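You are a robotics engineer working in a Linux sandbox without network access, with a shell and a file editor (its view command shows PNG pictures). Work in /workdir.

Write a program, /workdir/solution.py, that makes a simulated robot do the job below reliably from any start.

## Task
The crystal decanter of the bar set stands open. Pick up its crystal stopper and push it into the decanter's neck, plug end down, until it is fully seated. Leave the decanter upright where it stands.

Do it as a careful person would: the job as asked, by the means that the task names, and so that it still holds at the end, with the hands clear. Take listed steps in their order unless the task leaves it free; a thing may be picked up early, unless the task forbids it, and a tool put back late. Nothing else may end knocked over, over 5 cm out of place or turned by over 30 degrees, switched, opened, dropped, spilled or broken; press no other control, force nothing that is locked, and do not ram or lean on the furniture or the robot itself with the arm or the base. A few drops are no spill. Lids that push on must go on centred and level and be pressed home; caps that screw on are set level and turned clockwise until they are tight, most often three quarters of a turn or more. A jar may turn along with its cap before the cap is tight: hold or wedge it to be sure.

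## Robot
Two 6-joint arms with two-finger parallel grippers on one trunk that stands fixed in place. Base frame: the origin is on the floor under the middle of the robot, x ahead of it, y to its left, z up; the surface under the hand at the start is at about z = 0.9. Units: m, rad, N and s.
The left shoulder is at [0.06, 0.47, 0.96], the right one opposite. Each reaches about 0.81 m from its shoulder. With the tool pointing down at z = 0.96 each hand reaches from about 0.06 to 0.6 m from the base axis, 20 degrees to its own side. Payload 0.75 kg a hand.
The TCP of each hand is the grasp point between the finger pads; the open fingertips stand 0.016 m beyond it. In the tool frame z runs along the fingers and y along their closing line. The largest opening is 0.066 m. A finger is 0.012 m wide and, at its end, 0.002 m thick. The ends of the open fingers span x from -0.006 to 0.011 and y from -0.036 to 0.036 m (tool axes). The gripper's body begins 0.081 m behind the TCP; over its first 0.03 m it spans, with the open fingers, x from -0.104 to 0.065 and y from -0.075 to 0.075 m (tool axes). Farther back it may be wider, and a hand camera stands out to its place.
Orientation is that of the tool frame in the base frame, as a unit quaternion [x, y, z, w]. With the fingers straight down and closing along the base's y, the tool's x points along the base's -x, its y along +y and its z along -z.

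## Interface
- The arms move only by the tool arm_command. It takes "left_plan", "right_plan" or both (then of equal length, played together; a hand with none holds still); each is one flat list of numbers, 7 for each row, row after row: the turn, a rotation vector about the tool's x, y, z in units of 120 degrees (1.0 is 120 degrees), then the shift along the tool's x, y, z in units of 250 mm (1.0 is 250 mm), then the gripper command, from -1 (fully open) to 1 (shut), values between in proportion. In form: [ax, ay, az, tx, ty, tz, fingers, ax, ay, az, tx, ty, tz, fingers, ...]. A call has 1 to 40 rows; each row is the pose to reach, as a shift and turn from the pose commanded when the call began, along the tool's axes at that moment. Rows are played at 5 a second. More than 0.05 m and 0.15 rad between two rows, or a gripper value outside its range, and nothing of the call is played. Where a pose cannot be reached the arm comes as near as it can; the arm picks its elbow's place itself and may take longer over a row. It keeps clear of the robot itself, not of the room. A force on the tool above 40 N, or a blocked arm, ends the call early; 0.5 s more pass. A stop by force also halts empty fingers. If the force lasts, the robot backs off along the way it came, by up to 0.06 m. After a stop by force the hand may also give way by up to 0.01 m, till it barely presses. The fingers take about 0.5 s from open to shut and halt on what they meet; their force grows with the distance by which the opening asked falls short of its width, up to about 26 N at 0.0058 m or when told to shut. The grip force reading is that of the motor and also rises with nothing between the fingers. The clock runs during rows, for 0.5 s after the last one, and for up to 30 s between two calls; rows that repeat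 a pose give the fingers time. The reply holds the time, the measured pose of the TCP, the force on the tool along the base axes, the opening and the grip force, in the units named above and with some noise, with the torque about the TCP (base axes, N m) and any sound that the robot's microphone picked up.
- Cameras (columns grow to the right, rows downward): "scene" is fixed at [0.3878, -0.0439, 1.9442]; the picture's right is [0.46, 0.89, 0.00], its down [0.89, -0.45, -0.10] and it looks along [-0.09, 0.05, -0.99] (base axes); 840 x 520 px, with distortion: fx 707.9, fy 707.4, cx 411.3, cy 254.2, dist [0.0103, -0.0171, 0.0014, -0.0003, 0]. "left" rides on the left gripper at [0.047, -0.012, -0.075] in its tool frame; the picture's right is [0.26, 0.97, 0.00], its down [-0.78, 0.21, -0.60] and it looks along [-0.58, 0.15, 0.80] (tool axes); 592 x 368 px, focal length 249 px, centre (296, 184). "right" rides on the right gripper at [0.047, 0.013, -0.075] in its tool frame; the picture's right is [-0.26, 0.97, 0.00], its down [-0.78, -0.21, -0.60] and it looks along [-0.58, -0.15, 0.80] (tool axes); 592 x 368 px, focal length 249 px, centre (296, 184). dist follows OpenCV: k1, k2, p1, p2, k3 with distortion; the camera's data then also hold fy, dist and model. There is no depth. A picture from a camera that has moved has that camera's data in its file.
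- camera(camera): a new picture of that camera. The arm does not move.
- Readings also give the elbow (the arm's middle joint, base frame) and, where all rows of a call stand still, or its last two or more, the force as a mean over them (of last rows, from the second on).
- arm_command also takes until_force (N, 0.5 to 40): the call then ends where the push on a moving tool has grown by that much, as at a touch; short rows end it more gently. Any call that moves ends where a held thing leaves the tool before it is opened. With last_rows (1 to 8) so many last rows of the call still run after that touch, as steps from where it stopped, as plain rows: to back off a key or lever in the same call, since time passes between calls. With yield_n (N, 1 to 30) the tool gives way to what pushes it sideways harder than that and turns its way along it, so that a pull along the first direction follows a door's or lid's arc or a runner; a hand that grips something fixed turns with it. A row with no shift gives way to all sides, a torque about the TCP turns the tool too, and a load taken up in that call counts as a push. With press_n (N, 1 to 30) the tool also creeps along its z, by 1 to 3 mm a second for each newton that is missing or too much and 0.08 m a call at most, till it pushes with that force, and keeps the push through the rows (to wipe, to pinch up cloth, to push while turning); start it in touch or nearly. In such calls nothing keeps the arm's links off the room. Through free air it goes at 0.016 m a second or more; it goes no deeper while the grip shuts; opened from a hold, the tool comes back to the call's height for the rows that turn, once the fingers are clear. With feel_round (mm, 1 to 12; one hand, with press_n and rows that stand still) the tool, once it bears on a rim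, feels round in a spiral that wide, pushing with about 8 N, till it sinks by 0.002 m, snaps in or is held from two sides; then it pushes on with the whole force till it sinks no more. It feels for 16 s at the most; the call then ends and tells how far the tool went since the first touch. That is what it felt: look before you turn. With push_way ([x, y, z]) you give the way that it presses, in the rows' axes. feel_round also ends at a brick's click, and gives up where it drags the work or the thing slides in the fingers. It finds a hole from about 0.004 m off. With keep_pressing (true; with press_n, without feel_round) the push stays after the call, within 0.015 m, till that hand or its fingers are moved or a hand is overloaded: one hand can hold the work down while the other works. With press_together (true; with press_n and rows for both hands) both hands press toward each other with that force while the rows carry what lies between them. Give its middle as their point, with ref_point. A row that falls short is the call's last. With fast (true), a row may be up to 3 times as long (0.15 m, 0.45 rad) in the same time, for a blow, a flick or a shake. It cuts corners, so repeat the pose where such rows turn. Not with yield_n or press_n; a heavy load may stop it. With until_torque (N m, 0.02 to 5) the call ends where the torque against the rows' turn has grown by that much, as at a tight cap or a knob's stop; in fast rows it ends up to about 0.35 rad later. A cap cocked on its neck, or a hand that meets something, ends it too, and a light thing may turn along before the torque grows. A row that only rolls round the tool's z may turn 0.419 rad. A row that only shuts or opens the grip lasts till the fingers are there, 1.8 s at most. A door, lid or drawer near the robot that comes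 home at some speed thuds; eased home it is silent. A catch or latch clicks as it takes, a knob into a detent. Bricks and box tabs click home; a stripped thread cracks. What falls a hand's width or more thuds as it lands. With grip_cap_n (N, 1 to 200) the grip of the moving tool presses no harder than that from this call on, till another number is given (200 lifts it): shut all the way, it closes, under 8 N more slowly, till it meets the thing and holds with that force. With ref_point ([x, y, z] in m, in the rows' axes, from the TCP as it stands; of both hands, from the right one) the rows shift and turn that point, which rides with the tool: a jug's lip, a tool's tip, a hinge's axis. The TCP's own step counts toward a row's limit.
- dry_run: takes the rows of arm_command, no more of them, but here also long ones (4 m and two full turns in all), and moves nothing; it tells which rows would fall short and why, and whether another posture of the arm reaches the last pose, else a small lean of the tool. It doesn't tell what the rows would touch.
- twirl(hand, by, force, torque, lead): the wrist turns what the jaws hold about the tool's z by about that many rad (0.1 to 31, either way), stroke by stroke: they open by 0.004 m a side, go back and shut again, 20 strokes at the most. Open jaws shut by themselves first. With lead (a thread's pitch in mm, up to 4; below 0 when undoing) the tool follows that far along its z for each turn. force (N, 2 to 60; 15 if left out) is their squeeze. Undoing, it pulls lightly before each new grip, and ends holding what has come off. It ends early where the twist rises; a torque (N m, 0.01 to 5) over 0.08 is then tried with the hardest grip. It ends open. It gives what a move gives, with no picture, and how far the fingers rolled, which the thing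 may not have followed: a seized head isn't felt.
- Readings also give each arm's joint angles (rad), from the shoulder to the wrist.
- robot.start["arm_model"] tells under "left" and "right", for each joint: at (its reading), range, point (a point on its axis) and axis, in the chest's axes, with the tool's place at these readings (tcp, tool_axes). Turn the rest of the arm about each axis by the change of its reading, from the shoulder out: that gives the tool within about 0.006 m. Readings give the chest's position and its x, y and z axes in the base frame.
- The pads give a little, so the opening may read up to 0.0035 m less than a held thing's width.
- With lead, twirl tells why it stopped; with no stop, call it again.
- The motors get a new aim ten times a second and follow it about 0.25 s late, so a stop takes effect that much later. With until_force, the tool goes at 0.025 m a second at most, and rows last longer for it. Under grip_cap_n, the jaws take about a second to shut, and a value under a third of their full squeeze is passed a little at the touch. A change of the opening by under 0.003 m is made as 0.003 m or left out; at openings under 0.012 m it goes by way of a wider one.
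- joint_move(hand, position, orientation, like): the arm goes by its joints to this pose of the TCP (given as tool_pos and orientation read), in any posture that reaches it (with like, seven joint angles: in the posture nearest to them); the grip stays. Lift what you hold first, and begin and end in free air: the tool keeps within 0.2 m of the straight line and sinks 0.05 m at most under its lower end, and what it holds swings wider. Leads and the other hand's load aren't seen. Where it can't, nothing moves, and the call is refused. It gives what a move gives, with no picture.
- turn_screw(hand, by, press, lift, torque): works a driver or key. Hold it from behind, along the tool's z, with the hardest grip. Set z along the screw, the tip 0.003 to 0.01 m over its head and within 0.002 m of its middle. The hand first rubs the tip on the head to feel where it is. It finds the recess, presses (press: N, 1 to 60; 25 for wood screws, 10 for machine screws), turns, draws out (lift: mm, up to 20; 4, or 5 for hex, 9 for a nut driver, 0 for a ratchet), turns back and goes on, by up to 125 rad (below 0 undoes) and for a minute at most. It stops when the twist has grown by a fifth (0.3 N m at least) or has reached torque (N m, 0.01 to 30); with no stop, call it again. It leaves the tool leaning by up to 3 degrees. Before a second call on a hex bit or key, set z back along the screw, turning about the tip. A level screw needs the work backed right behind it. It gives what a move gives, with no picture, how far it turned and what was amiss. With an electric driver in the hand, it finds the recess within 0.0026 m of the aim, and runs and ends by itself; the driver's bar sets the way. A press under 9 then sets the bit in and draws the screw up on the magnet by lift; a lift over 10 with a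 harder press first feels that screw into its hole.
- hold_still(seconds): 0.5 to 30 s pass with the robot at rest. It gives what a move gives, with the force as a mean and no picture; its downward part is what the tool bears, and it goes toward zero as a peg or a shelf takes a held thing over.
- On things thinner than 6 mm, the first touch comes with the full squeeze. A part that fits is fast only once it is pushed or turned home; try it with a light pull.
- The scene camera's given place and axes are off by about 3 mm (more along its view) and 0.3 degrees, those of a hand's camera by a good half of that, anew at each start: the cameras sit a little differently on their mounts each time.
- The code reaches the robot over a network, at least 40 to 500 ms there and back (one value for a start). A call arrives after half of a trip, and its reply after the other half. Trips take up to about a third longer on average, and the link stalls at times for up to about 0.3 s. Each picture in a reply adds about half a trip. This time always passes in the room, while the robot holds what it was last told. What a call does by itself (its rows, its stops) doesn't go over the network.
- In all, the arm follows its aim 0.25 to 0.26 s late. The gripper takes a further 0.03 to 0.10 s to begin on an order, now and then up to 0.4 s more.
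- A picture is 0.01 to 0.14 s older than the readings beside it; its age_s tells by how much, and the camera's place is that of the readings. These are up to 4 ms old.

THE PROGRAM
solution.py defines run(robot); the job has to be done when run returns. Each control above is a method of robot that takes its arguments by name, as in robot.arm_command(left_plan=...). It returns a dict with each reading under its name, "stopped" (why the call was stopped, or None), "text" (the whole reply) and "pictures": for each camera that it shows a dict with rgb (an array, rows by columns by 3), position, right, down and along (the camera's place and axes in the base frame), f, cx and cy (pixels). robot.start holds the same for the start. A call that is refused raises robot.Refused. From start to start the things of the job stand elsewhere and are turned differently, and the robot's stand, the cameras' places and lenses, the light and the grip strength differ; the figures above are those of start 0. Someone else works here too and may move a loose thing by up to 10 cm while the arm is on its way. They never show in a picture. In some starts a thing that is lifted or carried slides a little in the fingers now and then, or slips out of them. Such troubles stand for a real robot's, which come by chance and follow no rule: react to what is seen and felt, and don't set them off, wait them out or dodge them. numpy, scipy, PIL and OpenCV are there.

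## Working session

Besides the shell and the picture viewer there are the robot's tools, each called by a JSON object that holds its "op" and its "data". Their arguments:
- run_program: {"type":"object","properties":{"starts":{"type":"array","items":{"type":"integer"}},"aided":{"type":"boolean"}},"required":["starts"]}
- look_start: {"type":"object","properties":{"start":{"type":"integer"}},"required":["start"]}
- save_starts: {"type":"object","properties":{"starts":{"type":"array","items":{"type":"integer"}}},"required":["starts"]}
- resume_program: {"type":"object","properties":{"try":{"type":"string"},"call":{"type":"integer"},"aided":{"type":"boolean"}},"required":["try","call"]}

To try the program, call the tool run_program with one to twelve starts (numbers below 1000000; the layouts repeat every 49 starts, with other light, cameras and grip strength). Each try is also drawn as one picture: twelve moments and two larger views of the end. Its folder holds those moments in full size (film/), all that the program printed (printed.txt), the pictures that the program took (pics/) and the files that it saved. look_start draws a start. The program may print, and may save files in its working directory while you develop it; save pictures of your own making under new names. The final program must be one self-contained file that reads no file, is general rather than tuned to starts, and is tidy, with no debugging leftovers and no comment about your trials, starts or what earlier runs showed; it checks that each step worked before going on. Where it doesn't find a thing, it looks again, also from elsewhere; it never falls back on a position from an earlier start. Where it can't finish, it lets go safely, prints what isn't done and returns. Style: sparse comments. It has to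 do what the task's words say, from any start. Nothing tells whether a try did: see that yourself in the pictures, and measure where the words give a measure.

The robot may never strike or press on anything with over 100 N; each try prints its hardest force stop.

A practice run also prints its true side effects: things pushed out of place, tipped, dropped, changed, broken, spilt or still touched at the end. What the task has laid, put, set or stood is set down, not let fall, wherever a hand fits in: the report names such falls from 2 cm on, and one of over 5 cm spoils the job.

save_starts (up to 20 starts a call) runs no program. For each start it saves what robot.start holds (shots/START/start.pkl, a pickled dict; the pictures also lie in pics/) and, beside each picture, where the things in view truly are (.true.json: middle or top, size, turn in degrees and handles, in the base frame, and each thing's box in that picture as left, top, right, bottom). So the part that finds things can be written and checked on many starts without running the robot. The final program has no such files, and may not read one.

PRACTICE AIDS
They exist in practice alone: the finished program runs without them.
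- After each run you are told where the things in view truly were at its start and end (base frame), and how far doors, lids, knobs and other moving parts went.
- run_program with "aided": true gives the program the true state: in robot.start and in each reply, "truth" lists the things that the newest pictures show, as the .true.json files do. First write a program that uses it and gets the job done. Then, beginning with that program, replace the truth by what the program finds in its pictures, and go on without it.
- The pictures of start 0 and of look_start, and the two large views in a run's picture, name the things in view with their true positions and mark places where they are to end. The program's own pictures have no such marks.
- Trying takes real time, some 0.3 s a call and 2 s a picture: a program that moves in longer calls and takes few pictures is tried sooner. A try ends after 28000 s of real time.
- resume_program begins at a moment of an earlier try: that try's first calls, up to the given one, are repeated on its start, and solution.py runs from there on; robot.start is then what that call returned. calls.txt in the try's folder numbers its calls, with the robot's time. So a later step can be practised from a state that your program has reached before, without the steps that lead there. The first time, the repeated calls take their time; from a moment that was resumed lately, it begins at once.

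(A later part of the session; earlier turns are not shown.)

```bash
cd /workdir && cat src/d_arm.py
```

```text
# ---------------------------------------------------------------- arms

OPEN, SHUT = -1.0, 1.0
UPPER_ARM, ELBOW_OFFSET, FOREARM, WRIST_TO_TCP = 0.3, 0.0596, 0.3, 0.2
# Half the dead band that friction gives each joint, and how far gravity lets each sink (rad).
FRICTION = np.array([3.5, 14, 5, 4, 5, 5]) * 1e-3
SAG = np.array([0, 14, 6, 0, 1, 0]) * 1e-3
# Spread of the errors in the six joint readings, the arm's place and the camera's turn; their drift between looks.
ERROR_SPREAD = np.r_[np.array([0.8, 0.4, 0.4, 3, 1.5, 2]) * DEG, np.array([5, 5, 2]) * MM, [0.3 * DEG] * 3]
ERROR_DRIFT = np.r_[[0.06 * DEG] * 3, [0.12 * DEG] * 3, [0.5 * MM] * 3, [0] * 3]
# Spheres (x, y, z, radius) round the open fingers, the gripper with its camera, and the wrist.
FINGER_SPHERES = np.array([(3, 37, 10, 8), (0, 43, -10, 14), (-5, 50, -35, 20), (-8, 55, -62, 24)])
HAND_SPHERES = np.vstack([
    FINGER_SPHERES, FINGER_SPHERES * (1, -1, 1, 1),
    [(x, y, -100, 30) for x in (-78, -20, 38) for y in (-50, 0, 50)],
    [(47, 0, -80, 30), (-115, 0, -105, 38), (0, 0, -150, 50), (0, 0, -200, 50)],
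]) * MM


def pointing(place, heading, tilt):
    """A tool pose with a level closing line, the fingers tilted from straight down toward heading."""
    return pose(place, about(UP, heading) @ about(LEFT, np.pi - tilt))


def step_between(first, second):
    return np.r_[second[:3, 3] - first[:3, 3], rotvec(second @ inv(first))]


def between(first, second, share):
    return twist(step_between(first, second) * share, first[:3, 3]) @ first


def eased(seconds):
    count = int(5 * seconds) + 2
    shares = np.arange(1, count + 1) / count
    return shares - 0.7 * np.sin(2 * np.pi * shares) / (2 * np.pi)


class Arm:
    """Kinematics of one arm: waist, shoulder, elbow and a spherical wrist. Takes stacks of poses, too."""

    def __init__(self, start, name):
        model = start["arm_model"][name]
        self.shoulder = np.add(model["point"][1], start["chest position"])
        self.sense = np.sign(model["axis"][0][2])
        self.limits = np.delete(np.array(model["range"]), 2, axis=0)

    def chain(self, q):
        """The tool's pose and the elbow's place."""
        q = np.moveaxis(q, -1, 0)
        upper = about(UP, self.sense * q[0]) @ about(LEFT, q[1])
        fore = upper @ about(LEFT, q[2])
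        axes = fore @ about(UP, self.sense * q[3]) @ about(LEFT, q[4]) @ about(UP, self.sense * q[5])
        elbow = self.shoulder + upper @ np.array([ELBOW_OFFSET, 0, UPPER_ARM])
        return pose(elbow + FOREARM * fore[..., 2] + WRIST_TO_TCP * axes[..., 2], axes), elbow

    def forward(self, q):
        return self.chain(q)[0]

    def joints(self, tool):
        """Elbow up and wrist bent forward; a pose too far away gives the stretched arm."""
        x, y, z = np.moveaxis(tool[..., :3, 3] - WRIST_TO_TCP * tool[..., :3, 2] - self.shoulder, -1, 0)
        upper, kink = np.hypot(UPPER_ARM, ELBOW_OFFSET), np.arctan2(ELBOW_OFFSET, UPPER_ARM)
        bend = np.arccos(np.clip((x * x + y * y + z * z - upper ** 2 - FOREARM ** 2) / (2 * upper * FOREARM), -1, 1))
        lift = np.arctan2(np.hypot(x, y), z) - np.arctan2(FOREARM * np.sin(bend), upper + FOREARM * np.cos(bend))
        heading = np.arctan2(y, x)
        wrist = about(LEFT, -lift - bend) @ about(UP, -heading) @ tool[..., :3, :3]
        return np.stack([self.sense * heading, lift - kink, bend + kink,
                         self.sense * np.arctan2(wrist[..., 1, 2], wrist[..., 0, 2]), lean_of(wrist),
                         self.sense * np.arctan2(wrist[..., 2, 1], -wrist[..., 2, 0])], -1)

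    def ease(self, q):
        """The least margin, in rad, that these angles leave to the joints' stops and to the singular postures."""
        stops = np.minimum(q - self.limits[:, 0], self.limits[:, 1] - q).min(-1)
        return np.minimum(stops, np.minimum(0.6 * (q[..., 2] - 0.42), q[..., 4] - 0.2))


class Hand:
    """One arm with its gripper and camera. Poses are true ones: readings less the errors that the camera has shown."""

    def __init__(self, robot, name):
        self.robot, self.name, self.arm = robot, name, Arm(robot.start, name)
        self.note(robot.start)
        self.grip, self.held, self.snapped = OPEN, None, False
        self.error, self.covariance = np.zeros(12), np.diag(ERROR_SPREAD ** 2)
        self.mount, self.mount_known = inv(self.tool) @ View(robot.start["pictures"][name]).pose, False
        self.bias = -SAG
        self.command = self.arm.forward(self.q + self.bias)

    def note(self, reply):
        axes = Rotation.from_quat(reply[self.name + "_orientation"]).as_matrix()
        self.q = self.arm.joints(pose(reply[self.name + "_tool_pos"], axes))
        self.width = reply[self.name + "_width"]

    @property
    def tool(self):
        return self.forward(self.q)

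    @property
    def gripping(self):
        return self.grip == SHUT and self.width > 0.5 * HEAD_WIDTH

    def forward(self, q):
        return shifted(self.arm.forward(q + self.error[:6]), self.error[6:9])

    def joints(self, tool):
        return self.arm.joints(shifted(tool, -self.error[6:9])) - self.error[:6]

    def camera(self, error):
        return shifted(self.arm.forward(self.q + error[:6]), error[6:9]) @ pose(axes=rot(error[9:])) @ self.mount

    def spheres(self, q):
        """Centres and radii of spheres round the hand and the forearm at these joint angles."""
        tool, elbow = self.arm.chain(q + self.error[:6])
        hand = HAND_SPHERES[:, :3] @ np.swapaxes(tool[..., :3, :3], -1, -2) + tool[..., None, :3, 3]
        wrist = hand[..., -1:, :]
        forearm = wrist + (elbow[..., None, :] - wrist) * np.array([[0.2], [0.4], [0.6]])
        return np.concatenate([hand, forearm], -2) + self.error[6:9], np.r_[HAND_SPHERES[:, 3], [0.045] * 3]

    def play(self, commands, **options):
        """Send command poses as rows; gives the reason for an early stop, or None."""
        for first in range(0, len(commands), 40):
            rows = []
            for command in commands[first:first + 40]:
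                step = inv(self.command) @ command
                rows += [*(rotvec(step) / (120 * DEG)), *(step[:3, 3] / 0.25), self.grip]
            reply = self.robot.arm_command(**{self.name + "_plan": [float(value) for value in rows]}, **options)
            self.note(reply)
            self.snapped |= bool(re.search(r"heard:.*(snap|click)", reply["text"]))
            self.command = self.arm.forward(self.q + self.bias) if reply["stopped"] or options else command
            if self.held is not None and not self.gripping:
                self.held = None
                raise Trouble("the stopper slipped out of the fingers")
            if reply["stopped"]:
                return reply["stopped"]
        return None

    def follow(self, path, touching=False):
        """Run through joint angles, leading each joint by its sag and friction."""
        before, start, commands = self.q, self.q, [self.command]
        side = np.clip((self.arm.joints(self.command) - self.q - self.bias) / FRICTION, -1, 1)
        for q in path:
            side = np.clip(side + (q - before) / 1e-3, -1, 1)
            goal, last = self.arm.forward(q + self.bias + FRICTION * side), commands[-1]
            parts = int((norm(step_between(last, goal).reshape(2, 3)) / (0.045, 0.14)).max()) + 1
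            commands += [between(last, goal, (k + 1) / parts) for k in range(parts)]
            before = q
        stopped = self.play(commands[1:] + commands[-1:])
        if touching:
            return
        if stopped:
            raise Trouble(f"the {self.name} arm was stopped ({stopped})")
        lead = self.arm.joints(self.command) - self.q
        slid = (self.q - start) * side > 3e-3
        side = np.where(slid, side, np.clip((lead - self.bias) / FRICTION, -1, 1))
        self.bias = self.bias + np.clip(0.7 * (lead - FRICTION * side - self.bias), -FRICTION, FRICTION)

    def line(self, tool, speed=0.05, touching=False):
        step = step_between(self.tool, tool)
        seconds = max(norm(step[:3]) / speed, norm(step[3:]) / 0.3)
        path = self.joints(np.array([between(self.tool, tool, share) for share in eased(seconds)]))
        if self.arm.ease(path[-1]) < min(-0.05, self.arm.ease(self.q)):
            raise Trouble(f"the {self.name} arm is at the end of its reach")
        self.follow(path, touching)

    def settle(self, tool, weights, tries=5):
        """Creep up on a pose till the miss along the base axes, times the weights, is under a millimetre."""
        for _ in range(tries):
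            miss = step_between(self.tool, tool)
            if norm(weights @ miss[:3]) < MM and norm(miss[3:]) < 0.8 * DEG:
                return
            self.line(tool, 0.04)

    def relax(self):
        """Stop pushing, without moving."""
        neutral = self.arm.forward(self.q + self.bias)
        self.play([between(self.command, neutral, share) for share in (0.25, 0.5, 0.75, 1, 1)])

    def set_grip(self, grip):
        self.grip, self.held = grip, None
        self.play([self.command] * 5)

    def push_down(self, force, **options):
        way = self.command[:3, :3].T @ -UP
        self.play([self.command] * 15, press_n=force, push_way=way.tolist(), **options)

    def look(self, reference=None):
        """Take a picture; if it shows enough of the table, learn from it where the hand truly is."""
        view = View(self.robot.camera(camera=self.name)["pictures"][self.name])
        view.pose = self.camera(self.error)
        if self.grip == OPEN and not self.mount_known:
            tool, score = fit(finger_edges, [view], self.tool, freedoms(2, 2, 2), self.tool[:3, 3])
            if score > 0.25:
                self.mount, self.mount_known = inv(tool) @ self.tool @ self.mount, True
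                view.pose = self.camera(self.error)
        for side in (1, -1):
            ends = view.project(apply(self.tool, (FINGER + LEFT * (self.width / 2 - 0.034)) * (1, side, 1)))
            ends[[0, 3]] += 8 * (ends[[0, 3]] - ends[[1, 2]])
            cv2.fillPoly(view.clear, [ends.astype(np.int32)], 0)
            cv2.polylines(view.clear, [ends.astype(np.int32)], True, 0, 9)
        if self.held is not None:
            self.check_hold(view)
        view.placed = reference is not None and self.calibrate(view, reference)
        return view

    def calibrate(self, view, reference):
        """A Kalman update of the errors from the table's grain."""
        self.covariance = self.covariance + np.diag(ERROR_DRIFT ** 2)
        slopes = np.array([step_between(view.pose, self.camera(self.error + nudge)) for nudge in np.eye(12) * 1e-4]) / 1e-4
        root = np.linalg.cholesky(self.covariance)
        match = register(view, reference, root.T @ slopes)
        if match:
            self.error, self.covariance = self.error + root @ match[0], root @ match[1] @ root.T
            view.pose = self.camera(self.error)
        return bool(match)

    def check_hold(self, view):
        """Measure how the stopper sits in the fingers, and blank it in the view."""
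        tool = self.tool
        fits = []
        for slide, pivot in ((2, 3), (5, 8), (8, 16)):
            freedom = freedoms(slide, 1, slide, 1, pivot, 1, axes=tool[:3, :3])
            fits.append(fit_shape(STOPPER, [view], tool @ self.held, freedom))
        place, score = max(fits, key=lambda item: item[1])
        if score > 0.2:
            self.held = inv(tool) @ place
        view.cover(view.clear, STOPPER, tool @ self.held)
```

```bash
cd /workdir && cat src/e_plan.py src/f_job.py
```

```text
# ---------------------------------------------------------------- planning

CELL = 0.005
GRID = np.stack(np.meshgrid(np.arange(0.1, 0.9, CELL), np.arange(-0.6, 0.6, CELL), [TABLE], indexing="ij"), -1)[:, :, 0]
CLUTTER_HEIGHT = 0.12
HOVER = 0.012
APPROACH = 0.06
REGRASP_COST = 1.0
# The stopper in the tool frame, for each angle between its axis and the fingers.
HOLDS = np.array([inv(pointing(UP * HEAD, 0, angle * DEG)) for angle in range(-140, 141, 5)])


def distances(mask):
    return cv2.distanceTransform(np.pad(mask, 1).astype(np.uint8), cv2.DIST_L2, 5)[1:-1, 1:-1] * CELL


def lookup(grid, points):
    index = np.rint((points[..., :2] - GRID[0, 0, :2]) / CELL).astype(int).clip(0, np.array(grid.shape) - 1)
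    return grid[index[..., 0], index[..., 1]]


class Room:
    """What is known of the table: the decanter, the loose stopper, bare wood and clutter."""

    def __init__(self):
        self.decanter = self.stopper = None
        self.bare = np.zeros(GRID.shape[:2])
        self.uncluttered = np.ones(GRID.shape[:2])

    def chart(self, view):
        """Map the bare wood that joins up with the decanter's stand, and the clutter beyond it."""
        pixels = view.project(GRID)
        ours = np.ones_like(view.clear)
        for shape, place in ((DECANTER, self.decanter), (STOPPER, self.stopper)):
            if place is not None:
                view.cover(ours, shape, place)
        ours = sample(cv2.erode(ours, np.ones((7, 7))), pixels) < 0.5
        wood = sample(view.wood * (1 - view.busy), pixels, cv2.BORDER_CONSTANT) > 0.5
        near = (norm(GRID - self.decanter[:3, 3]) < 0.12) & (GRID[..., 0] > self.decanter[0, 3] - 0.04)
        hue = sample(blur(view.tones, 2), pixels)[..., 2]
        wood &= np.abs(hue - np.median(hue[near & (wood | ours)])) < 0.12
        wood |= ours & (distances(~wood) < 0.05) & np.maximum.accumulate(wood & ~ours)
        labels = cv2.connectedComponents(cv2.medianBlur(wood.astype(np.uint8), 7))[1]
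        bare = np.isin(labels, labels[near]) & (labels > 0)
        self.bare = distances(bare)
        self.uncluttered = distances(bare | ours | (~np.maximum.accumulate(bare) & (GRID[..., 0] < 0.45)))

    def gaps(self, centres, radii):
        """The least gap between spheres and the decanter, and the least height over the table."""
        height = centres[..., 2] - TABLE
        if self.decanter is None:
            return (height - radii - LIP).min(-1), (height - radii).min(-1)
        across = norm(centres[..., :2] - self.decanter[:2, 3])
        gaps = [np.hypot(np.maximum(across - radius, 0), np.maximum(height - top, 0)) - radii
                for radius, top in ((0.06, 0.152), (0.029, LIP))]
        return np.minimum(*gaps).min(-1), (height - radii).min(-1)

    def doubt(self, centres, radii):
        """How deep the spheres may reach into clutter, whose height is not known."""
        beside = radii + 0.01 - lookup(self.uncluttered, centres)
        return np.minimum(beside, TABLE + CLUTTER_HEIGHT + radii - centres[..., 2]).clip(0).max(-1)

    def strain(self, hand, tools):
        """The cost of tool poses: high near the arm's limits and near things, infinite where they can't be taken."""
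        cost = np.full(tools.shape[:-2], np.inf)
        able = lean_of(tools) > 114 * DEG
        q = hand.joints(tools[able])
        ease = hand.arm.ease(q)
        able[able], q, ease = ease > 0.1, q[ease > 0.1], ease[ease > 0.1]
        centres, radii = hand.spheres(q)
        gap, height = self.gaps(centres, radii)
        body = (centres[..., 2] - radii - TABLE)[:, 2 * len(FINGER_SPHERES):].min(-1)
        gap = np.minimum(gap, 2 * body)
        value = (0.12 / (ease - 0.07)) ** 2 + (0.015 / np.maximum(gap, MM)) ** 2 + 8 * self.doubt(centres, radii)
        value += 0.1 * (q[:, 3] + q[:, 5]) ** 2
        cost[able] = np.where((gap > 0.008) & (height > 0.002), value, np.inf)
        return cost

    def route(self, hand, goal):
        """Joint angles to pass on the way to a tool pose: the shortest of some raised and drawn-in ways that is clear."""
        ends = []
        for tool in (hand.tool, goal):
            inward = (hand.arm.shoulder - tool[:3, 3]) * (1, 1, 0)
            q = hand.joints(pose([UP * rise + inward * share for rise in (0, 0.05, 0.12, 0.2) for share in (0, 0.12, 0.3)]) @ tool)
            ends.append(q[(hand.arm.ease(q) > 0.05) | (np.arange(len(q)) == 0)])
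        routes = np.array([[hand.q, first, second, ends[1][0]] for first, second in itertools.product(*ends)])
        steps = np.diff(routes, axis=1)
        q = (routes[:, :-1, None] + steps[:, :, None] * np.linspace(0, 1, 20)[:, None]).reshape(len(routes), -1, 6)
        centres, radii = hand.spheres(q)
        if hand.held is not None:
            load = hand.forward(q) @ hand.held @ np.array([[0, 0, HEAD, 1], [0, 0, 0.012, 1]]).T
            centres = np.concatenate([centres, np.swapaxes(load, -1, -2)[..., :3]], -2)
            radii = np.r_[radii, 0.04, 0.016]
        gap = np.minimum(*self.gaps(centres, radii))
        if hand.held is None and self.stopper is not None:
            gap = np.minimum(gap, (norm(centres - middle_of(STOPPER, self.stopper)) - radii - 0.04).min(-1))
        shortfall = np.minimum(gap[:, [0, -1]].min(1), 0.04) - gap.min(1)
        length = norm(steps * (1, 1, 1, 0.3, 0.3, 0.1)).sum(1) + 0.05 * (norm(steps) > 0.01).sum(1)
        cost = length + 100 * shortfall.clip(0) + 40 * (0.04 - gap).clip(0).mean(1) + 10 * self.doubt(centres, radii).max(1)
        if shortfall[cost.argmin()] > 0.02 and gap[cost.argmin()].min() < 0.005:
            raise Trouble(f"the {hand.name} arm has no clear way")
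        return routes[cost.argmin()]

    def grasps(self, stoppers, hold):
        """Tool poses for each of the head's four sides, kept off the table."""
        tools = stoppers[..., None, :, :] @ QUARTERS @ inv(hold)
        tools[..., 2, 3] = np.maximum(tools[..., 2, 3], TABLE + 0.024)
        return tools

    def grasp_costs(self, hand, stoppers, hold):
        tools = self.grasps(stoppers, hold)
        cost = self.strain(hand, tools) + 0.4 * ((lean_of(tools) / DEG - 150) / 30) ** 2
        cost[np.abs(tools[..., 2, 1]) > 0.45] = np.inf
        able = np.isfinite(cost)
        cost[able] = np.maximum(cost[able], self.strain(hand, backed(tools[able], APPROACH)))
        return cost

    def insertion(self, hand, hold):
        """The cost of inserting with this hold, and the stopper's pose with its foot level with the lip."""
        mouths = pose(self.decanter[:3, 3] + UP * LIP) @ turned(UP, np.arange(0, 360, 5) * DEG)
        angle = np.arctan2(-hold[0, 2], -hold[2, 2]) / DEG
        cost = self.strain(hand, shifted(mouths, UP * HOVER) @ inv(hold)) + 0.5 * ((angle - 35) / 25) ** 2
        return cost.min(), mouths[cost.argmin()]

    def lookouts(self, hand, target):
        """Tool poses that show the target between and beyond the fingertips, the best first."""
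        way = target - hand.arm.shoulder
        swing, tilt, distance = np.array(list(itertools.product((0, -25, 25), (15, 30, 45), (0.18, 0.24, 0.3)))).T
        tools = pointing(target, np.arctan2(way[1], way[0]) + swing * DEG, tilt * DEG)
        tools = tools @ pose(AHEAD * 0.035 - UP * distance[:, None])
        cost = self.strain(hand, tools) + distance + 0.005 * np.abs(tilt - 30)
        return [(cost[k], hand, tools[k]) for k in np.argsort(cost) if np.isfinite(cost[k])]

    def stands(self):
        """Where the stopper could be set down."""
        spots = GRID[::6, ::6].reshape(-1, 3)
        spots = spots[(lookup(self.bare, spots) > 0.045) & (norm(spots - self.decanter[:3, 3]) > 0.115)]
        spots = spots[np.argsort(norm(spots - self.decanter[:3, 3]))[:120]]
        rests = resting(0, 15, 90)
        if self.stopper is not None and lean_of(self.stopper) > 120 * DEG:
            rests = np.vstack([rests, resting(90, 30)])
        return (pose(spots * (1, 1, 0))[:, None] @ rests).reshape(-1, 4, 4)


class Plan:
    """The cheapest chain of grasps and set-downs that ends with the stopper over the decanter's mouth."""

    def __init__(self, room, hands):
        self.room, self.stands = room, room.stands()
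        self.options = list(itertools.product(hands, HOLDS))
        direct = np.array([room.insertion(*option)[0] for option in self.options])
        costs = np.array([room.grasp_costs(hand, self.stands, hold).min(-1) for hand, hold in self.options])
        self.rest = REGRASP_COST + (0.03 / lookup(room.bare, self.stands[:, :3, 3]).clip(0.03)) ** 2
        self.onward = direct
        for _ in range(3):
            self.after_stand = self.rest + (costs + self.onward[:, None]).min(0, initial=np.inf)
            self.onward = np.minimum(direct, (costs + self.after_stand).min(1, initial=np.inf))

    def grasp(self, stopper):
        """The hand to take the stopper with, and the tool's pose in the stopper's frame."""
        costs = np.array([self.room.grasp_costs(hand, stopper, hold) for hand, hold in self.options]) + self.onward[:, None]
        option, side = np.unravel_index(costs.argmin(), costs.shape)
        if not np.isfinite(costs.min()):
            raise Trouble("no hand can get at the stopper")
        hand, hold = self.options[option]
        return hand, inv(stopper) @ self.room.grasps(stopper, hold)[side]

    def stand(self, hand):
        """Where to set the held stopper down for another grasp; None if it had better go straight to the decanter."""
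        costs = self.room.grasp_costs(hand, self.stands, hand.held) + self.after_stand[:, None]
        direct = self.room.insertion(hand, hand.held)[0]
        if not np.isfinite(min(direct, costs.min(initial=np.inf))):
            raise Trouble("the stopper can't be brought to the decanter")
        if direct <= costs.min(initial=np.inf):
            return None
        stand, side = np.unravel_index(costs.argmin(), costs.shape)
        return self.stands[stand] @ QUARTERS[side]


# ---------------------------------------------------------------- the job

SWEEP = [(0.42, 0.1), (0.42, -0.1), (0.5, 0.25), (0.35, -0.22), (0.55, 0.0), (0.3, 0.2)]


class Job:
    def __init__(self, robot):
        self.robot, self.room = robot, Room()
        self.hands = [Hand(robot, name) for name in ("left", "right")]
        self.scene = self.plan = None

    def travel(self, hand, goal):
        for other in self.hands:
            if other is not hand:
                self.park(other)
        self.move(hand, goal)

    def move(self, hand, goal):
        route = self.room.route(hand, goal)
        path = []
        for start, step in zip(route, np.diff(route, axis=0)):
            if step.any():
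                path += list(start + step * eased(np.abs(step / (0.35, 0.35, 0.45, 0.7, 0.7, 0.7)).max())[:, None])
        hand.follow(path)

    def park(self, hand):
        home = hand.arm.shoulder + (0.22, 0, 0.24)
        if norm(hand.tool[:3, 3] - home) > 0.1:
            self.move(hand, pointing(home, 0, 0))

    def overview(self):
        view = View(self.robot.camera(camera="scene")["pictures"]["scene"])
        self.scene = self.scene or view
        return view

    def inspect(self, target):
        """A hand's view of a point, from the first lookout at which the hand can place itself."""
        lookouts = sorted((item for hand in self.hands for item in self.room.lookouts(hand, target)), key=lambda item: item[0])
        for _, hand, tool in lookouts[:10:3]:
            self.travel(hand, tool)
            view = hand.look(self.scene)
            if view.placed:
                return view
        return None

    def views(self):
        for hand in self.hands:
            self.park(hand)
        yield self.overview()
        for spot in SWEEP:
            view = self.inspect(np.array([*spot, TABLE + 0.05]))
            if view:
                yield view

    def locate(self, shape, rests):
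        for view in self.views():
            for place, score in search(shape, view, rests)[:2]:
                closer = self.inspect(middle_of(shape, place)) if score > 0.15 else None
                if closer:
                    place, score = fit_shape(shape, [closer], place, freedoms(4, 4, yaw=4))
                    if score * glassiness(shape, closer, place) > 0.22:
                        return fit_shape(shape, [closer, view], place, freedoms(2, 2, yaw=2))[0]
        raise Trouble(f"the {'stopper' if shape is STOPPER else 'decanter'} can't be found")

    def pick(self, hand, grasp):
        room = self.room
        self.travel(hand, backed(room.stopper @ grasp, 0.15))
        across = np.diag([0.3, 1.2, 0.3]) @ (room.stopper @ grasp)[:3, :3].T
        for back, spread, reference in ((APPROACH, 5, self.scene), (0.03, 3, self.scene), (0, 1.5, None)):
            view = hand.look(reference)
            freedom = freedoms(spread, spread, 0 if view.placed else spread, yaw=spread)
            place, score = fit_shape(STOPPER, [view], room.stopper, freedom)
            if score < 0.25:
                room.stopper = None
                hand.line(backed(hand.tool, APPROACH))
                raise Trouble("the stopper is not where it was")
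            room.stopper = place
            hand.settle(backed(place @ grasp, back), across, tries=3 if back else 1)
        hand.set_grip(SHUT)
        if not HEAD_WIDTH - 0.005 < hand.width < HEAD_WIDTH + 0.003:
            self.release(hand)
            raise Trouble("the fingers did not close on the stopper's head")
        hand.held, room.stopper = inv(hand.tool) @ room.stopper, None
        hand.line(shifted(hand.tool, UP * 0.04))
        hand.look()

    def release(self, hand):
        hand.relax()
        hand.set_grip(OPEN)
        hand.line(backed(hand.tool, APPROACH), 0.04)

    def set_down(self, hand, stand):
        self.travel(hand, shifted(stand, UP * 0.06) @ inv(hand.held))
        hand.look(self.scene)
        hand.line(shifted(stand, UP * 0.012) @ inv(hand.held))
        for depth in (0.008, 0.02):
            hand.line(shifted(stand, -UP * depth) @ inv(hand.held), 0.02, touching=True)
            if (hand.tool @ hand.held)[2, 3] - stand[2, 3] > 0.005 - depth:
                break
        self.release(hand)
        self.room.stopper = stand

    def insert(self, hand):
        room = self.room
        mouth = room.insertion(hand, hand.held)[1]
        outward = (mouth @ inv(hand.held))[:3, 2] * (1, 1, 0)
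        outward /= norm(outward)
        decanter = room.decanter

        def aim(rise, short=0.0):
            return pose(decanter[:3, 3] + UP * (LIP + rise) - outward * short, mouth[:3, :3]) @ inv(hand.held)

        def foot():
            return (hand.tool @ hand.held)[2, 3] - decanter[2, 3] - LIP

        self.travel(hand, aim(0.03, 0.09))
        view = hand.look(self.scene)
        decanter, score = fit_shape(DECANTER, [view], decanter, freedoms(4, 4, 0 if view.placed else 3))
        if score < 0.18:
            room.decanter = None
            raise Trouble("the decanter is not where it was")
        hand.line(aim(0.02), 0.08)
        for rise in (HOVER, 0.006):
            view = hand.look()
            place, score = fit_shape(DECANTER, [view], decanter, freedoms(2, 2))
            if score > 0.18:
                decanter = place
            hand.settle(aim(rise), np.diag([1, 1, 0.3]), tries=3)
        hand.snapped = False
        hand.line(aim(-0.012), 0.015, touching=True)
        if foot() > -0.006:
            hand.push_down(14, feel_round=8)
        if foot() < -0.006:
            hand.line(aim(-SEAT_DEPTH - 0.012), 0.02, touching=True)
            if foot() > -SEAT_DEPTH - 0.007:
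                hand.push_down(16)
        if not hand.snapped:
            hand.relax()
            hand.line(shifted(hand.tool, UP * (0.03 - foot())), 0.03)
            raise Trouble("the plug did not go home")
        self.release(hand)

    def step(self):
        """Do what is due next; True once the stopper is seated."""
        room = self.room
        holder = next((hand for hand in self.hands if hand.held is not None), None)
        if room.decanter is None:
            room.decanter, self.plan = self.locate(DECANTER, UPRIGHT), None
        if holder is None and room.stopper is None:
            room.stopper, self.plan = self.locate(STOPPER, UPRIGHT), None
        if self.plan is None:
            room.chart(self.scene)
            self.plan = Plan(room, self.hands)
        if holder is None:
            self.pick(*self.plan.grasp(room.stopper))
            return False
        stand = self.plan.stand(holder)
        if stand is not None:
            self.set_down(holder, stand)
            return False
        self.insert(holder)
        return True


def run(robot):
    job = Job(robot)
    for _ in range(10):
        try:
            if job.step():
                break
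        except Trouble as trouble:
            print(trouble)
            if "slipped" in str(trouble):
                where = next(hand for hand in job.hands if hand.grip == SHUT).tool[:3, 3] * (1, 1, 0) + UP * 0.93
                for hand in job.hands:
                    hand.set_grip(OPEN)
                    job.park(hand)
                job.overview()
                job.inspect(where)
                return
    for hand in job.hands:
        job.park(hand)
```

```bash
cd /workdir && cat dbg.py build.sh summ.py dev.py; ls; ls runs
```

```text
np.set_printoptions(precision=1,suppress=True,linewidth=200)
import sys,time
def show(P): return np.r_[P[:3,3]*1000,rotvec(P)/DEG]
_G=dict(n=0,ims=[],last='')
def _wrap(cls,name):
    f=getattr(cls,name)
    def g(self,*a,**k):
        print('==',name,*[x.name if isinstance(x,Hand) else (show(x) if getattr(x,'shape',0)==(4,4) else '') for x in a])
        return f(self,*a,**k)
    setattr(cls,name,g)
for _n in ('pick','set_down','insert','locate','release'):
    if hasattr(Job,_n): _wrap(Job,_n)
_fs=fit_shape
def fit_shape(shape,views,place,freedom):
    P,sc=_fs(shape,views,place,freedom)
    who=sys._getframe(1).f_code.co_name
    if who not in ('<listcomp>','search','check_hold','<genexpr>'):
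        print('  fit',who,'S' if shape is STOPPER else 'D',len(views),'%.2f'%sc,'gl %.2f'%glassiness(shape,views[0],P),show(P)[:3],'d',np.r_[(P-place)[:3,3]*1000,rotvec(P@inv(place))/DEG])
        _draw(views[0],shape,P,'%s %.2f'%(who,sc))
    return P,sc
def _draw(v,shape,P,t):
    im=v.rgb.copy();uv=v.project(outline(shape,v,P,4)[0])
    for p,ok in zip(uv,v.shows(uv)): cv2.circle(im,(int(np.clip(p[0],-9,999)+.5),int(np.clip(p[1],-9,999)+.5)),1,(0,255,0) if ok else (255,0,255),-1)
    im=cv2.resize(im,(444,276),interpolation=cv2.INTER_AREA);cv2.putText(im,'%d %s'%(len(_G['ims']),t),(3,270),0,.5,(255,255,0),1,cv2.LINE_AA);_G['ims'].append(im)
_se=search
def search(shape,view,rests,*a,**k):
    t=time.time();F=_se(shape,view,rests,*a,**k);print('  search %.1fs'%(time.time()-t),[('%.2f'%s,(P[:2,3]*1000).round().tolist(),int(lean_of(P)/DEG)) for P,s in F[:4]]);return F
_lk=Hand.look
def _look(self,reference=None):
    h0=self.held;t0=self.tool;v=_lk(self,reference)
    print('  look',self.name,'placed' if v.placed else ('-' if reference is None else 'NOT PLACED'),step_between(t0,self.tool)/np.repeat([MM,DEG],3),*(['held d',show(inv(h0)@self.held),'at',show(self.tool@self.held)[:3]] if h0 is not None else []))
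    if h0 is not None: _draw(v,STOPPER,self.tool@self.held,'held')
    return v
Hand.look=_look
_st=Hand.settle
def _settle(self,tool,*a,**k):
    c=_G['n'];_st(self,tool,*a,**k);print('  settle',_G['n']-c,show(inv(tool)@self.tool))
Hand.settle=_settle
class _Spy:
    def __init__(s,r): s._r=r
    def __getattr__(s,k): return getattr(s._r,k)
    def _truth(s,r):
        T={t['name']:t for t in r.get('truth',[])}
        o=' '.join('%s %s y%s t%s'%(k[8:11],T[k]['centre'],T[k].get('yaw'),T[k].get('tilt')) for k in ('crystal stopper','crystal decanter') if k in T)
        if o and o!=_G['last']: print('    TRUE',o);_G['last']=o
    def camera(s,**k):
        r=s._r.camera(**k);_G['n']+=1;s._truth(r);return r
    def arm_command(s,**k):
        r=s._r.arm_command(**k);_G['n']+=1
        n='left' if 'left_plan' in k else 'right'
        extra=[l for l in r['text'].split('\n') if not l.startswith(('left','right','clock','chest','stops so'))]
        who=[sys._getframe(i).f_code.co_name for i in range(1,6)]
        if extra or 'press_n' in k or ('insert' in who or 'seat' in who or 'set_down' in who) and sys._getframe(2).f_locals.get('touching'): print('    call',_G['n'],'t',r['clock'],r[n+'_tool_pos'],r[n+'_wrist_force'],r[n+'_width'],' | '.join(extra)[:300])
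        return r
_run=run
def run(robot):
    s=_Spy(robot);s._truth(robot.start)
    try: _run(s)
    finally:
        ims=_G['ims']
        if ims:
            ims=ims+[ims[0]*0]*(-len(ims)%4)
            cv2.imwrite('fits.jpg',np.vstack([np.hstack(ims[i:i+4]) for i in range(0,len(ims),4)])[...,::-1])
#!/bin/bash
# usage: build.sh [extra files]  -> solution.py
cat /workdir/src/[a-y]_*.py "$@" > /workdir/solution.py
import sys,glob,re
for d in sorted(glob.glob('runs/%s_start*'%sys.argv[1]),key=lambda d:int(d.split('start')[1])):
    L=open(d+'/printed.txt').read().split('\n')
    print('#####',d)
    pat=sys.argv[2] if len(sys.argv)>2 else r'^(==|[a-zA-Z])|call|NOT'
    for l in L:
        if re.search(pat,l): print(l[:int(sys.argv[3]) if len(sys.argv)>3 else 200])
import glob,pickle,json,time
from PIL import Image
for _f in sorted(glob.glob('/workdir/src/[a-y]_*.py')): exec(compile(open(_f).read(),_f,'exec'))
np.set_printoptions(precision=2,suppress=True,linewidth=200)
STARTS=sorted(int(p.split('/')[-2]) for p in glob.glob('/workdir/shots/*/start.pkl'))
def start(s): return pickle.load(open(f'/workdir/shots/{s}/start.pkl','rb'))
def truth(s):
    o={}
    for s2 in (s,):
        for c in ('left','right','scene'):
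            for t in json.load(open(f'/workdir/shots/{s2}/pics/000_{c}.true.json'))['things']: o[t['name']]=t
    if 'crystal stopper' not in o: o['crystal stopper']=dict(centre=[.48,.15,.932],yaw=-90)
    return o
def loadpic(f):
    p=json.load(open(f[:-4]+'.json'));p['rgb']=np.array(Image.open(f).convert('RGB'));return p
def draw(v,pts,box=None,S=3,size=130,gamma=.75):
    uv=v.project(pts);m=(uv.min(0)+uv.max(0))/2 if box is None else box
    M=np.array([[S,0,S*(size/2-m[0])],[0,S,S*(size/2-m[1])]])
    im=cv2.warpAffine(((v.rgb/255)**gamma*255).astype(np.uint8),M,(int(size*S),int(size*S)),flags=cv2.INTER_CUBIC)
    for p,ok in zip(uv@M[:,:2].T+M[:,2],v.shows(uv)): cv2.circle(im,(int(round(p[0])),int(round(p[1]))),1,(0,255,0) if ok else (255,0,255),-1)
    return im
def tile(ims,cols):
    ims=list(ims)
    while len(ims)%cols: ims.append(np.zeros_like(ims[0]))
    return np.vstack([np.hstack(ims[i:i+cols]) for i in range(0,len(ims),cols)])
def label(im,t):
    cv2.putText(im,t,(3,14),0,.45,(255,255,0),1,cv2.LINE_AA);return im
def save(im,f='/workdir/pics/a.jpg'): Image.fromarray(im).save(f,quality=90)
def standing(x,y,yaw,z=TABLE): return pose((x,y,z),rot(UP*yaw))
def yaw_of(m): return np.arctan2(m[1,0]-m[0,1],m[0,0]+m[1,1])
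class FakeRobot:
    def __init__(s,n): s.start=start(n)
build.sh
cams7.pkl
cand0.pkl
cand1.pkl
crop.py
dbg.py
dev.py
fing.py
fing2.py
fing3.py
fitshape.py
fitshape2.py
kin.py
lib0.py
medcams.pkl
o0.txt
o1.txt
pics
prof.py
replay.py
runs
sheet.py
shots
solution.py
src
src_v0
start0
summ.py
t1.py
t2.py
t3.py
t4.py
t5.py
t6.py
t7.py
t8.py
vis0.py
vis1.py
x1.py
x2.py
x3.py
x4.py
xh.py
002_start1
005_start0
006_start1
007_start0
008_start2
009_start39
010_start39
011_start39
012_start39
013_start39
014_start0
014_start1
015_start1
015_start10
015_start21
015_start42
016_start0
016_start1
016_start2
016_start3
016_start4
016_start7
```

```bash
cd /workdir && ls runs/016_start0 runs/016_start7 && cat runs/016_start7/calls.txt | cut -c1-200 && cat runs/016_start7/printed.txt | cut -c1-260
```

```text
runs/016_start0:
calls.txt
film
film.png
fits.jpg
pics
printed.txt
solution.py

runs/016_start7:
calls.txt
film
film.png
fits.jpg
pics
printed.txt
solution.py
1 4.6 s arm_command
2 9.4 s arm_command
3 9.9 s camera
4 18.1 s arm_command
5 18.6 s camera
6 21.5 s arm_command
7 22.0 s camera
8 25.6 s arm_command
9 26.1 s camera
10 31.6 s arm_command
11 32.2 s camera
12 38.5 s arm_command
13 39.0 s camera
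14 44.7 s arm_command
15 45.1 s camera
16 49.6 s arm_command
17 51.2 s arm_command
18 52.8 s arm_command
19 53.3 s camera
20 56.1 s arm_command
21 56.6 s camera
22 59.0 s arm_command
23 61.2 s arm_command
24 64.5 s arm_command
25 67.3 s arm_command
26 72.7 s arm_command
27 74.7 s arm_command
28 75.2 s camera
29 79.5 s arm_command
30 80.0 s camera
    TRUE sto [0.38, 0.2, 0.932] y-90.0 t0 dec [0.409, -0.085, 0.994] y-173.0 t0
== locate  
  search 3.9s [('0.35', [409.0, -70.0], 0), ('0.33', [410.0, -79.0], 0), ('0.21', [403.0, -23.0], 0), ('0.20', [399.0, -19.0], 0)]
  look right NOT PLACED [0. 0. 0. 0. 0. 0.]
  look right NOT PLACED [0. 0. 0. 0. 0. 0.]
  look right placed [ 1.7  4.  -7.9 -2.6 -0.2 -2.7]
  fit locate D 1 0.30 gl 1.00 [410.9 -80.6 900. ] d [  1.7 -10.5   0.    0.    0.    0.7]
  fit locate D 2 0.31 gl 1.00 [410.9 -80.5 900. ] d [-0.   0.   0.   0.   0.  -0.2]
== locate  
  search 2.3s [('0.42', [381.0, 204.0], 0), ('0.39', [381.0, 202.0], 0), ('0.21', [436.0, -39.0], 0), ('0.18', [441.0, -154.0], 0)]
  look left placed [ 2.9  5.3 -2.8  0.2  1.4  1.5]
  fit locate S 1 0.36 gl 1.00 [381.3 203.9 900. ] d [ 0.2 -0.1  0.   0.   0.   0.2]
  fit locate S 2 0.38 gl 1.00 [381.3 203.9 900. ] d [-0.1  0.   0.   0.   0.  -0.1]
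== pick left [  0.    0.   48.7   0.  125.   -0. ]
  look left placed [ 1.2  0.2  0.8 -0.1 -0.2  0.4]
  fit pick S 1 0.41 gl 1.00 [380.5 203.5 900. ] d [-0.8 -0.4  0.   0.   0.   0.8]
  settle 3 [-0.1 -0.7 -0.7  0.2  0.1  0. ]
  look left placed [-0.1  0.3 -0.2 -0.1  0.1  0.1]
  fit pick S 1 0.40 gl 1.00 [381.1 203.6 900. ] d [ 0.6  0.1  0.   0.   0.  -0.1]
  settle 1 [ 0.6 -0.6 -0.7  0.3  0.1 -0.6]
  look left - [0. 0. 0. 0. 0. 0.]
  fit pick S 1 0.39 gl 1.00 [381.4 203.9 899.8] d [ 0.3  0.3 -0.2  0.   0.  -0.6]
  settle 1 [-0.3 -0.7  0.1  0.2  0.1 -0.5]
    call 24 t 64.5 [0.3746, 0.1948, 0.9874] [-1.2, 3.3, -1.1] 0.0 stopped in row 7 (left hand): the held thing left the tool; the commanded pose is now the measured one
the stopper slipped out of the fingers
    TRUE sto [0.365, 0.2, 0.924] y-90.0 t65 dec [0.409, -0.085, 0.994] y-173.0 t0
  look left placed [ 0.1 -0.2 -0.   0.   0.  -0.2]
```

```bash
cd /workdir && cat runs/016_start0/printed.txt | cut -c1-240 | tail -30; cat runs/016_start2/printed.txt | cut -c1-240 | tail -12; cat shots/0/pics/000_scene.true.json | head -c 2500
```

```text
  settle 1 [-0.8  0.6 -0.4 -0.2 -0.3 -0. ]
  look left - [0. 0. 0. 0. 0. 0.]
  fit pick S 1 0.45 gl 1.00 [376.3 103.8 899.7] d [ 0.1  0.  -0.3  0.   0.   0. ]
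  settle 1 [ 0.2 -1.9 -0.1  0.1  0.   0.1]
    TRUE sto [0.377, 0.102, 0.962] y-90.0 t1 dec [0.434, -0.122, 0.994] y69.0 t0
  look left - [0. 0. 0. 0. 0. 0.] held d [-1.  -0.1  0.4 -0.  -0.9 -0. ] at [373.7 106.5 929.7]
== set_down left [310.  90. 900.   0.   0.  60.]
    TRUE sto [0.314, 0.084, 0.994] y-30.0 t0 dec [0.434, -0.122, 0.994] y69.0 t0
  look left placed [-0.1  0.2  0.4 -0.1 -0.  -0.1] held d [ 0.   0.2 -0.1  0.  -0.  -0.1] at [310.1  87.7 962.7]
    call 22 t 48.5 [0.3086, 0.0768, 0.9511] [-2.9, 2.6, 11.5] 0.0604 
== release left
== pick right [  0.    0.   48.7   0.  145.   -0. ]
    TRUE sto [0.313, 0.084, 0.932] y-31.0 t0 dec [0.434, -0.122, 0.994] y69.0 t0
  look right placed [ 1.7  2.1  2.6 -0.  -0.1 -0.1]
  fit pick S 1 0.42 gl 1.00 [309.2  87.9 900. ] d [-0.8 -2.1  0.   0.   0.  -0.4]
  settle 3 [ 0.5 -0.8  2.3  0.2  0.  -0.4]
  look right placed [-0.5  0.5  0.3  0.   0.1 -0. ]
  fit pick S 1 0.45 gl 1.00 [309.3  88.1 900. ] d [ 0.1  0.2  0.   0.   0.  -0.1]
  settle 1 [-0.7 -0.3 -2.5 -0.  -0.3  0.1]
  look right - [0. 0. 0. 0. 0. 0.]
  fit pick S 1 0.46 gl 1.00 [309.5  87.9 900.2] d [ 0.2 -0.2  0.2  0.   0.   0. ]
  settle 1 [ 0.2  0.2 -0.1 -0.1 -0.3  0.2]
    TRUE sto [0.312, 0.084, 0.959] y-31.0 t2 dec [0.434, -0.122, 0.994] y69.0 t0
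  look right - [0. 0. 0. 0. 0. 0.] held d [ 0.5  0.6 -0.1  0.6  0.2 -0.2] at [307.8  87.5 927.5]
== insert right
    call 39 t 82.9 [0.2777, 0.029, 1.1003] [1.6, 1.5, 1.3] 0.0 stopped in row 6 (right hand): the held thing left the tool; the commanded pose is now the measured one
the stopper slipped out of the fingers
    TRUE dec [0.434, -0.122, 0.994] y69.0 t0
    TRUE sto [0.324, -0.04, 0.932] y56.0 t180 dec [0.434, -0.122, 0.994] y69.0 t0
  look left placed [ 0.5  0.2 -0.2  0.  -0.1  0.1]
  fit pick S 1 0.47 gl 1.00 [478.5 188.9 900. ] d [ 0.3 -0.1  0.   0.   0.  -0.3]
  settle 1 [ 0.6 -0.3  0.7  0.2 -0.1 -0.1]
  look left placed [-0.1  0.4  0.   0.1  0.1  0. ]
  fit pick S 1 0.49 gl 1.00 [478.5 188.8 900. ] d [ 0.  -0.1  0.   0.   0.  -0.3]
  settle 1 [-0.2 -0.   0.2 -0.1  0.3  0.4]
  look left - [0. 0. 0. 0. 0. 0.]
  fit pick S 1 0.49 gl 1.00 [478.4 188.8 900.1] d [-0.1 -0.   0.1  0.   0.   0.1]
  settle 1 [-0.3 -1.2 -0.7  0.2 -0.4 -0.2]
    call 17 t 38.1 [0.481, 0.2021, 0.9851] [2.8, -2.6, 2.6] 0.0 stopped in row 7 (left hand): the held thing left the tool; the commanded pose is now the measured one
the stopper slipped out of the fingers
    TRUE sto [0.485, 0.199, 0.932] y-90.0 t0 dec [0.48, -0.137, 0.994] y-29.0 t0
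  look left placed [-0.1 -0.1  0.1 -0.  -0.1 -0.1]
{"time_s": 0.0, "things": [{"name": "crystal decanter", "centre": [0.434, -0.122, 0.994], "size": [0.088, 0.088, 0.189], "yaw": 69.0, "tilt": 0, "foot_top_z": [0.9, 1.089], "box": [336, 341, 413, 422]}, {"name": "felt buffing block", "centre": [0.575, 0.415, 0.916], "size": [0.062, 0.044, 0.032], "yaw": -15.0, "tilt": 0, "foot_top_z": [0.9, 0.932], "box": [728, 268, 776, 316]}, {"name": "crystal stopper", "centre": [0.38, 0.1, 0.932], "size": [0.061, 0.061, 0.064], "yaw": -90.0, "tilt": 0, "foot_top_z": [0.9, 0.963], "box": [473, 242, 529, 297]}, {"name": "sticky notes", "centre": [0.535, 0.305, 0.905], "size": [0.076, 0.076, 0.01], "yaw": -108.0, "tilt": 0, "foot_top_z": [0.9, 0.91], "box": [639, 272, 702, 332]}, {"name": "cut glass tumbler", "centre": [0.628, -0.324, 0.958], "size": [0.082, 0.08, 0.094], "yaw": -69.0, "tilt": 0, "foot_top_z": [0.911, 1.005]}, {"name": "granite tooling slab", "centre": [0.605, 0.625, 0.92], "size": [0.28, 0.21, 0.04], "yaw": -90.0, "tilt": 0, "foot_top_z": [0.9, 0.94], "box": [764, 184, 845, 353]}, {"name": "leather coaster", "centre": [0.63, -0.117, 0.911], "size": [0.114, 0.114, 0.006], "yaw": -90.0, "tilt": 0, "foot_top_z": [0.908, 0.914], "box": [396, 447, 495, 523]}]}
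```

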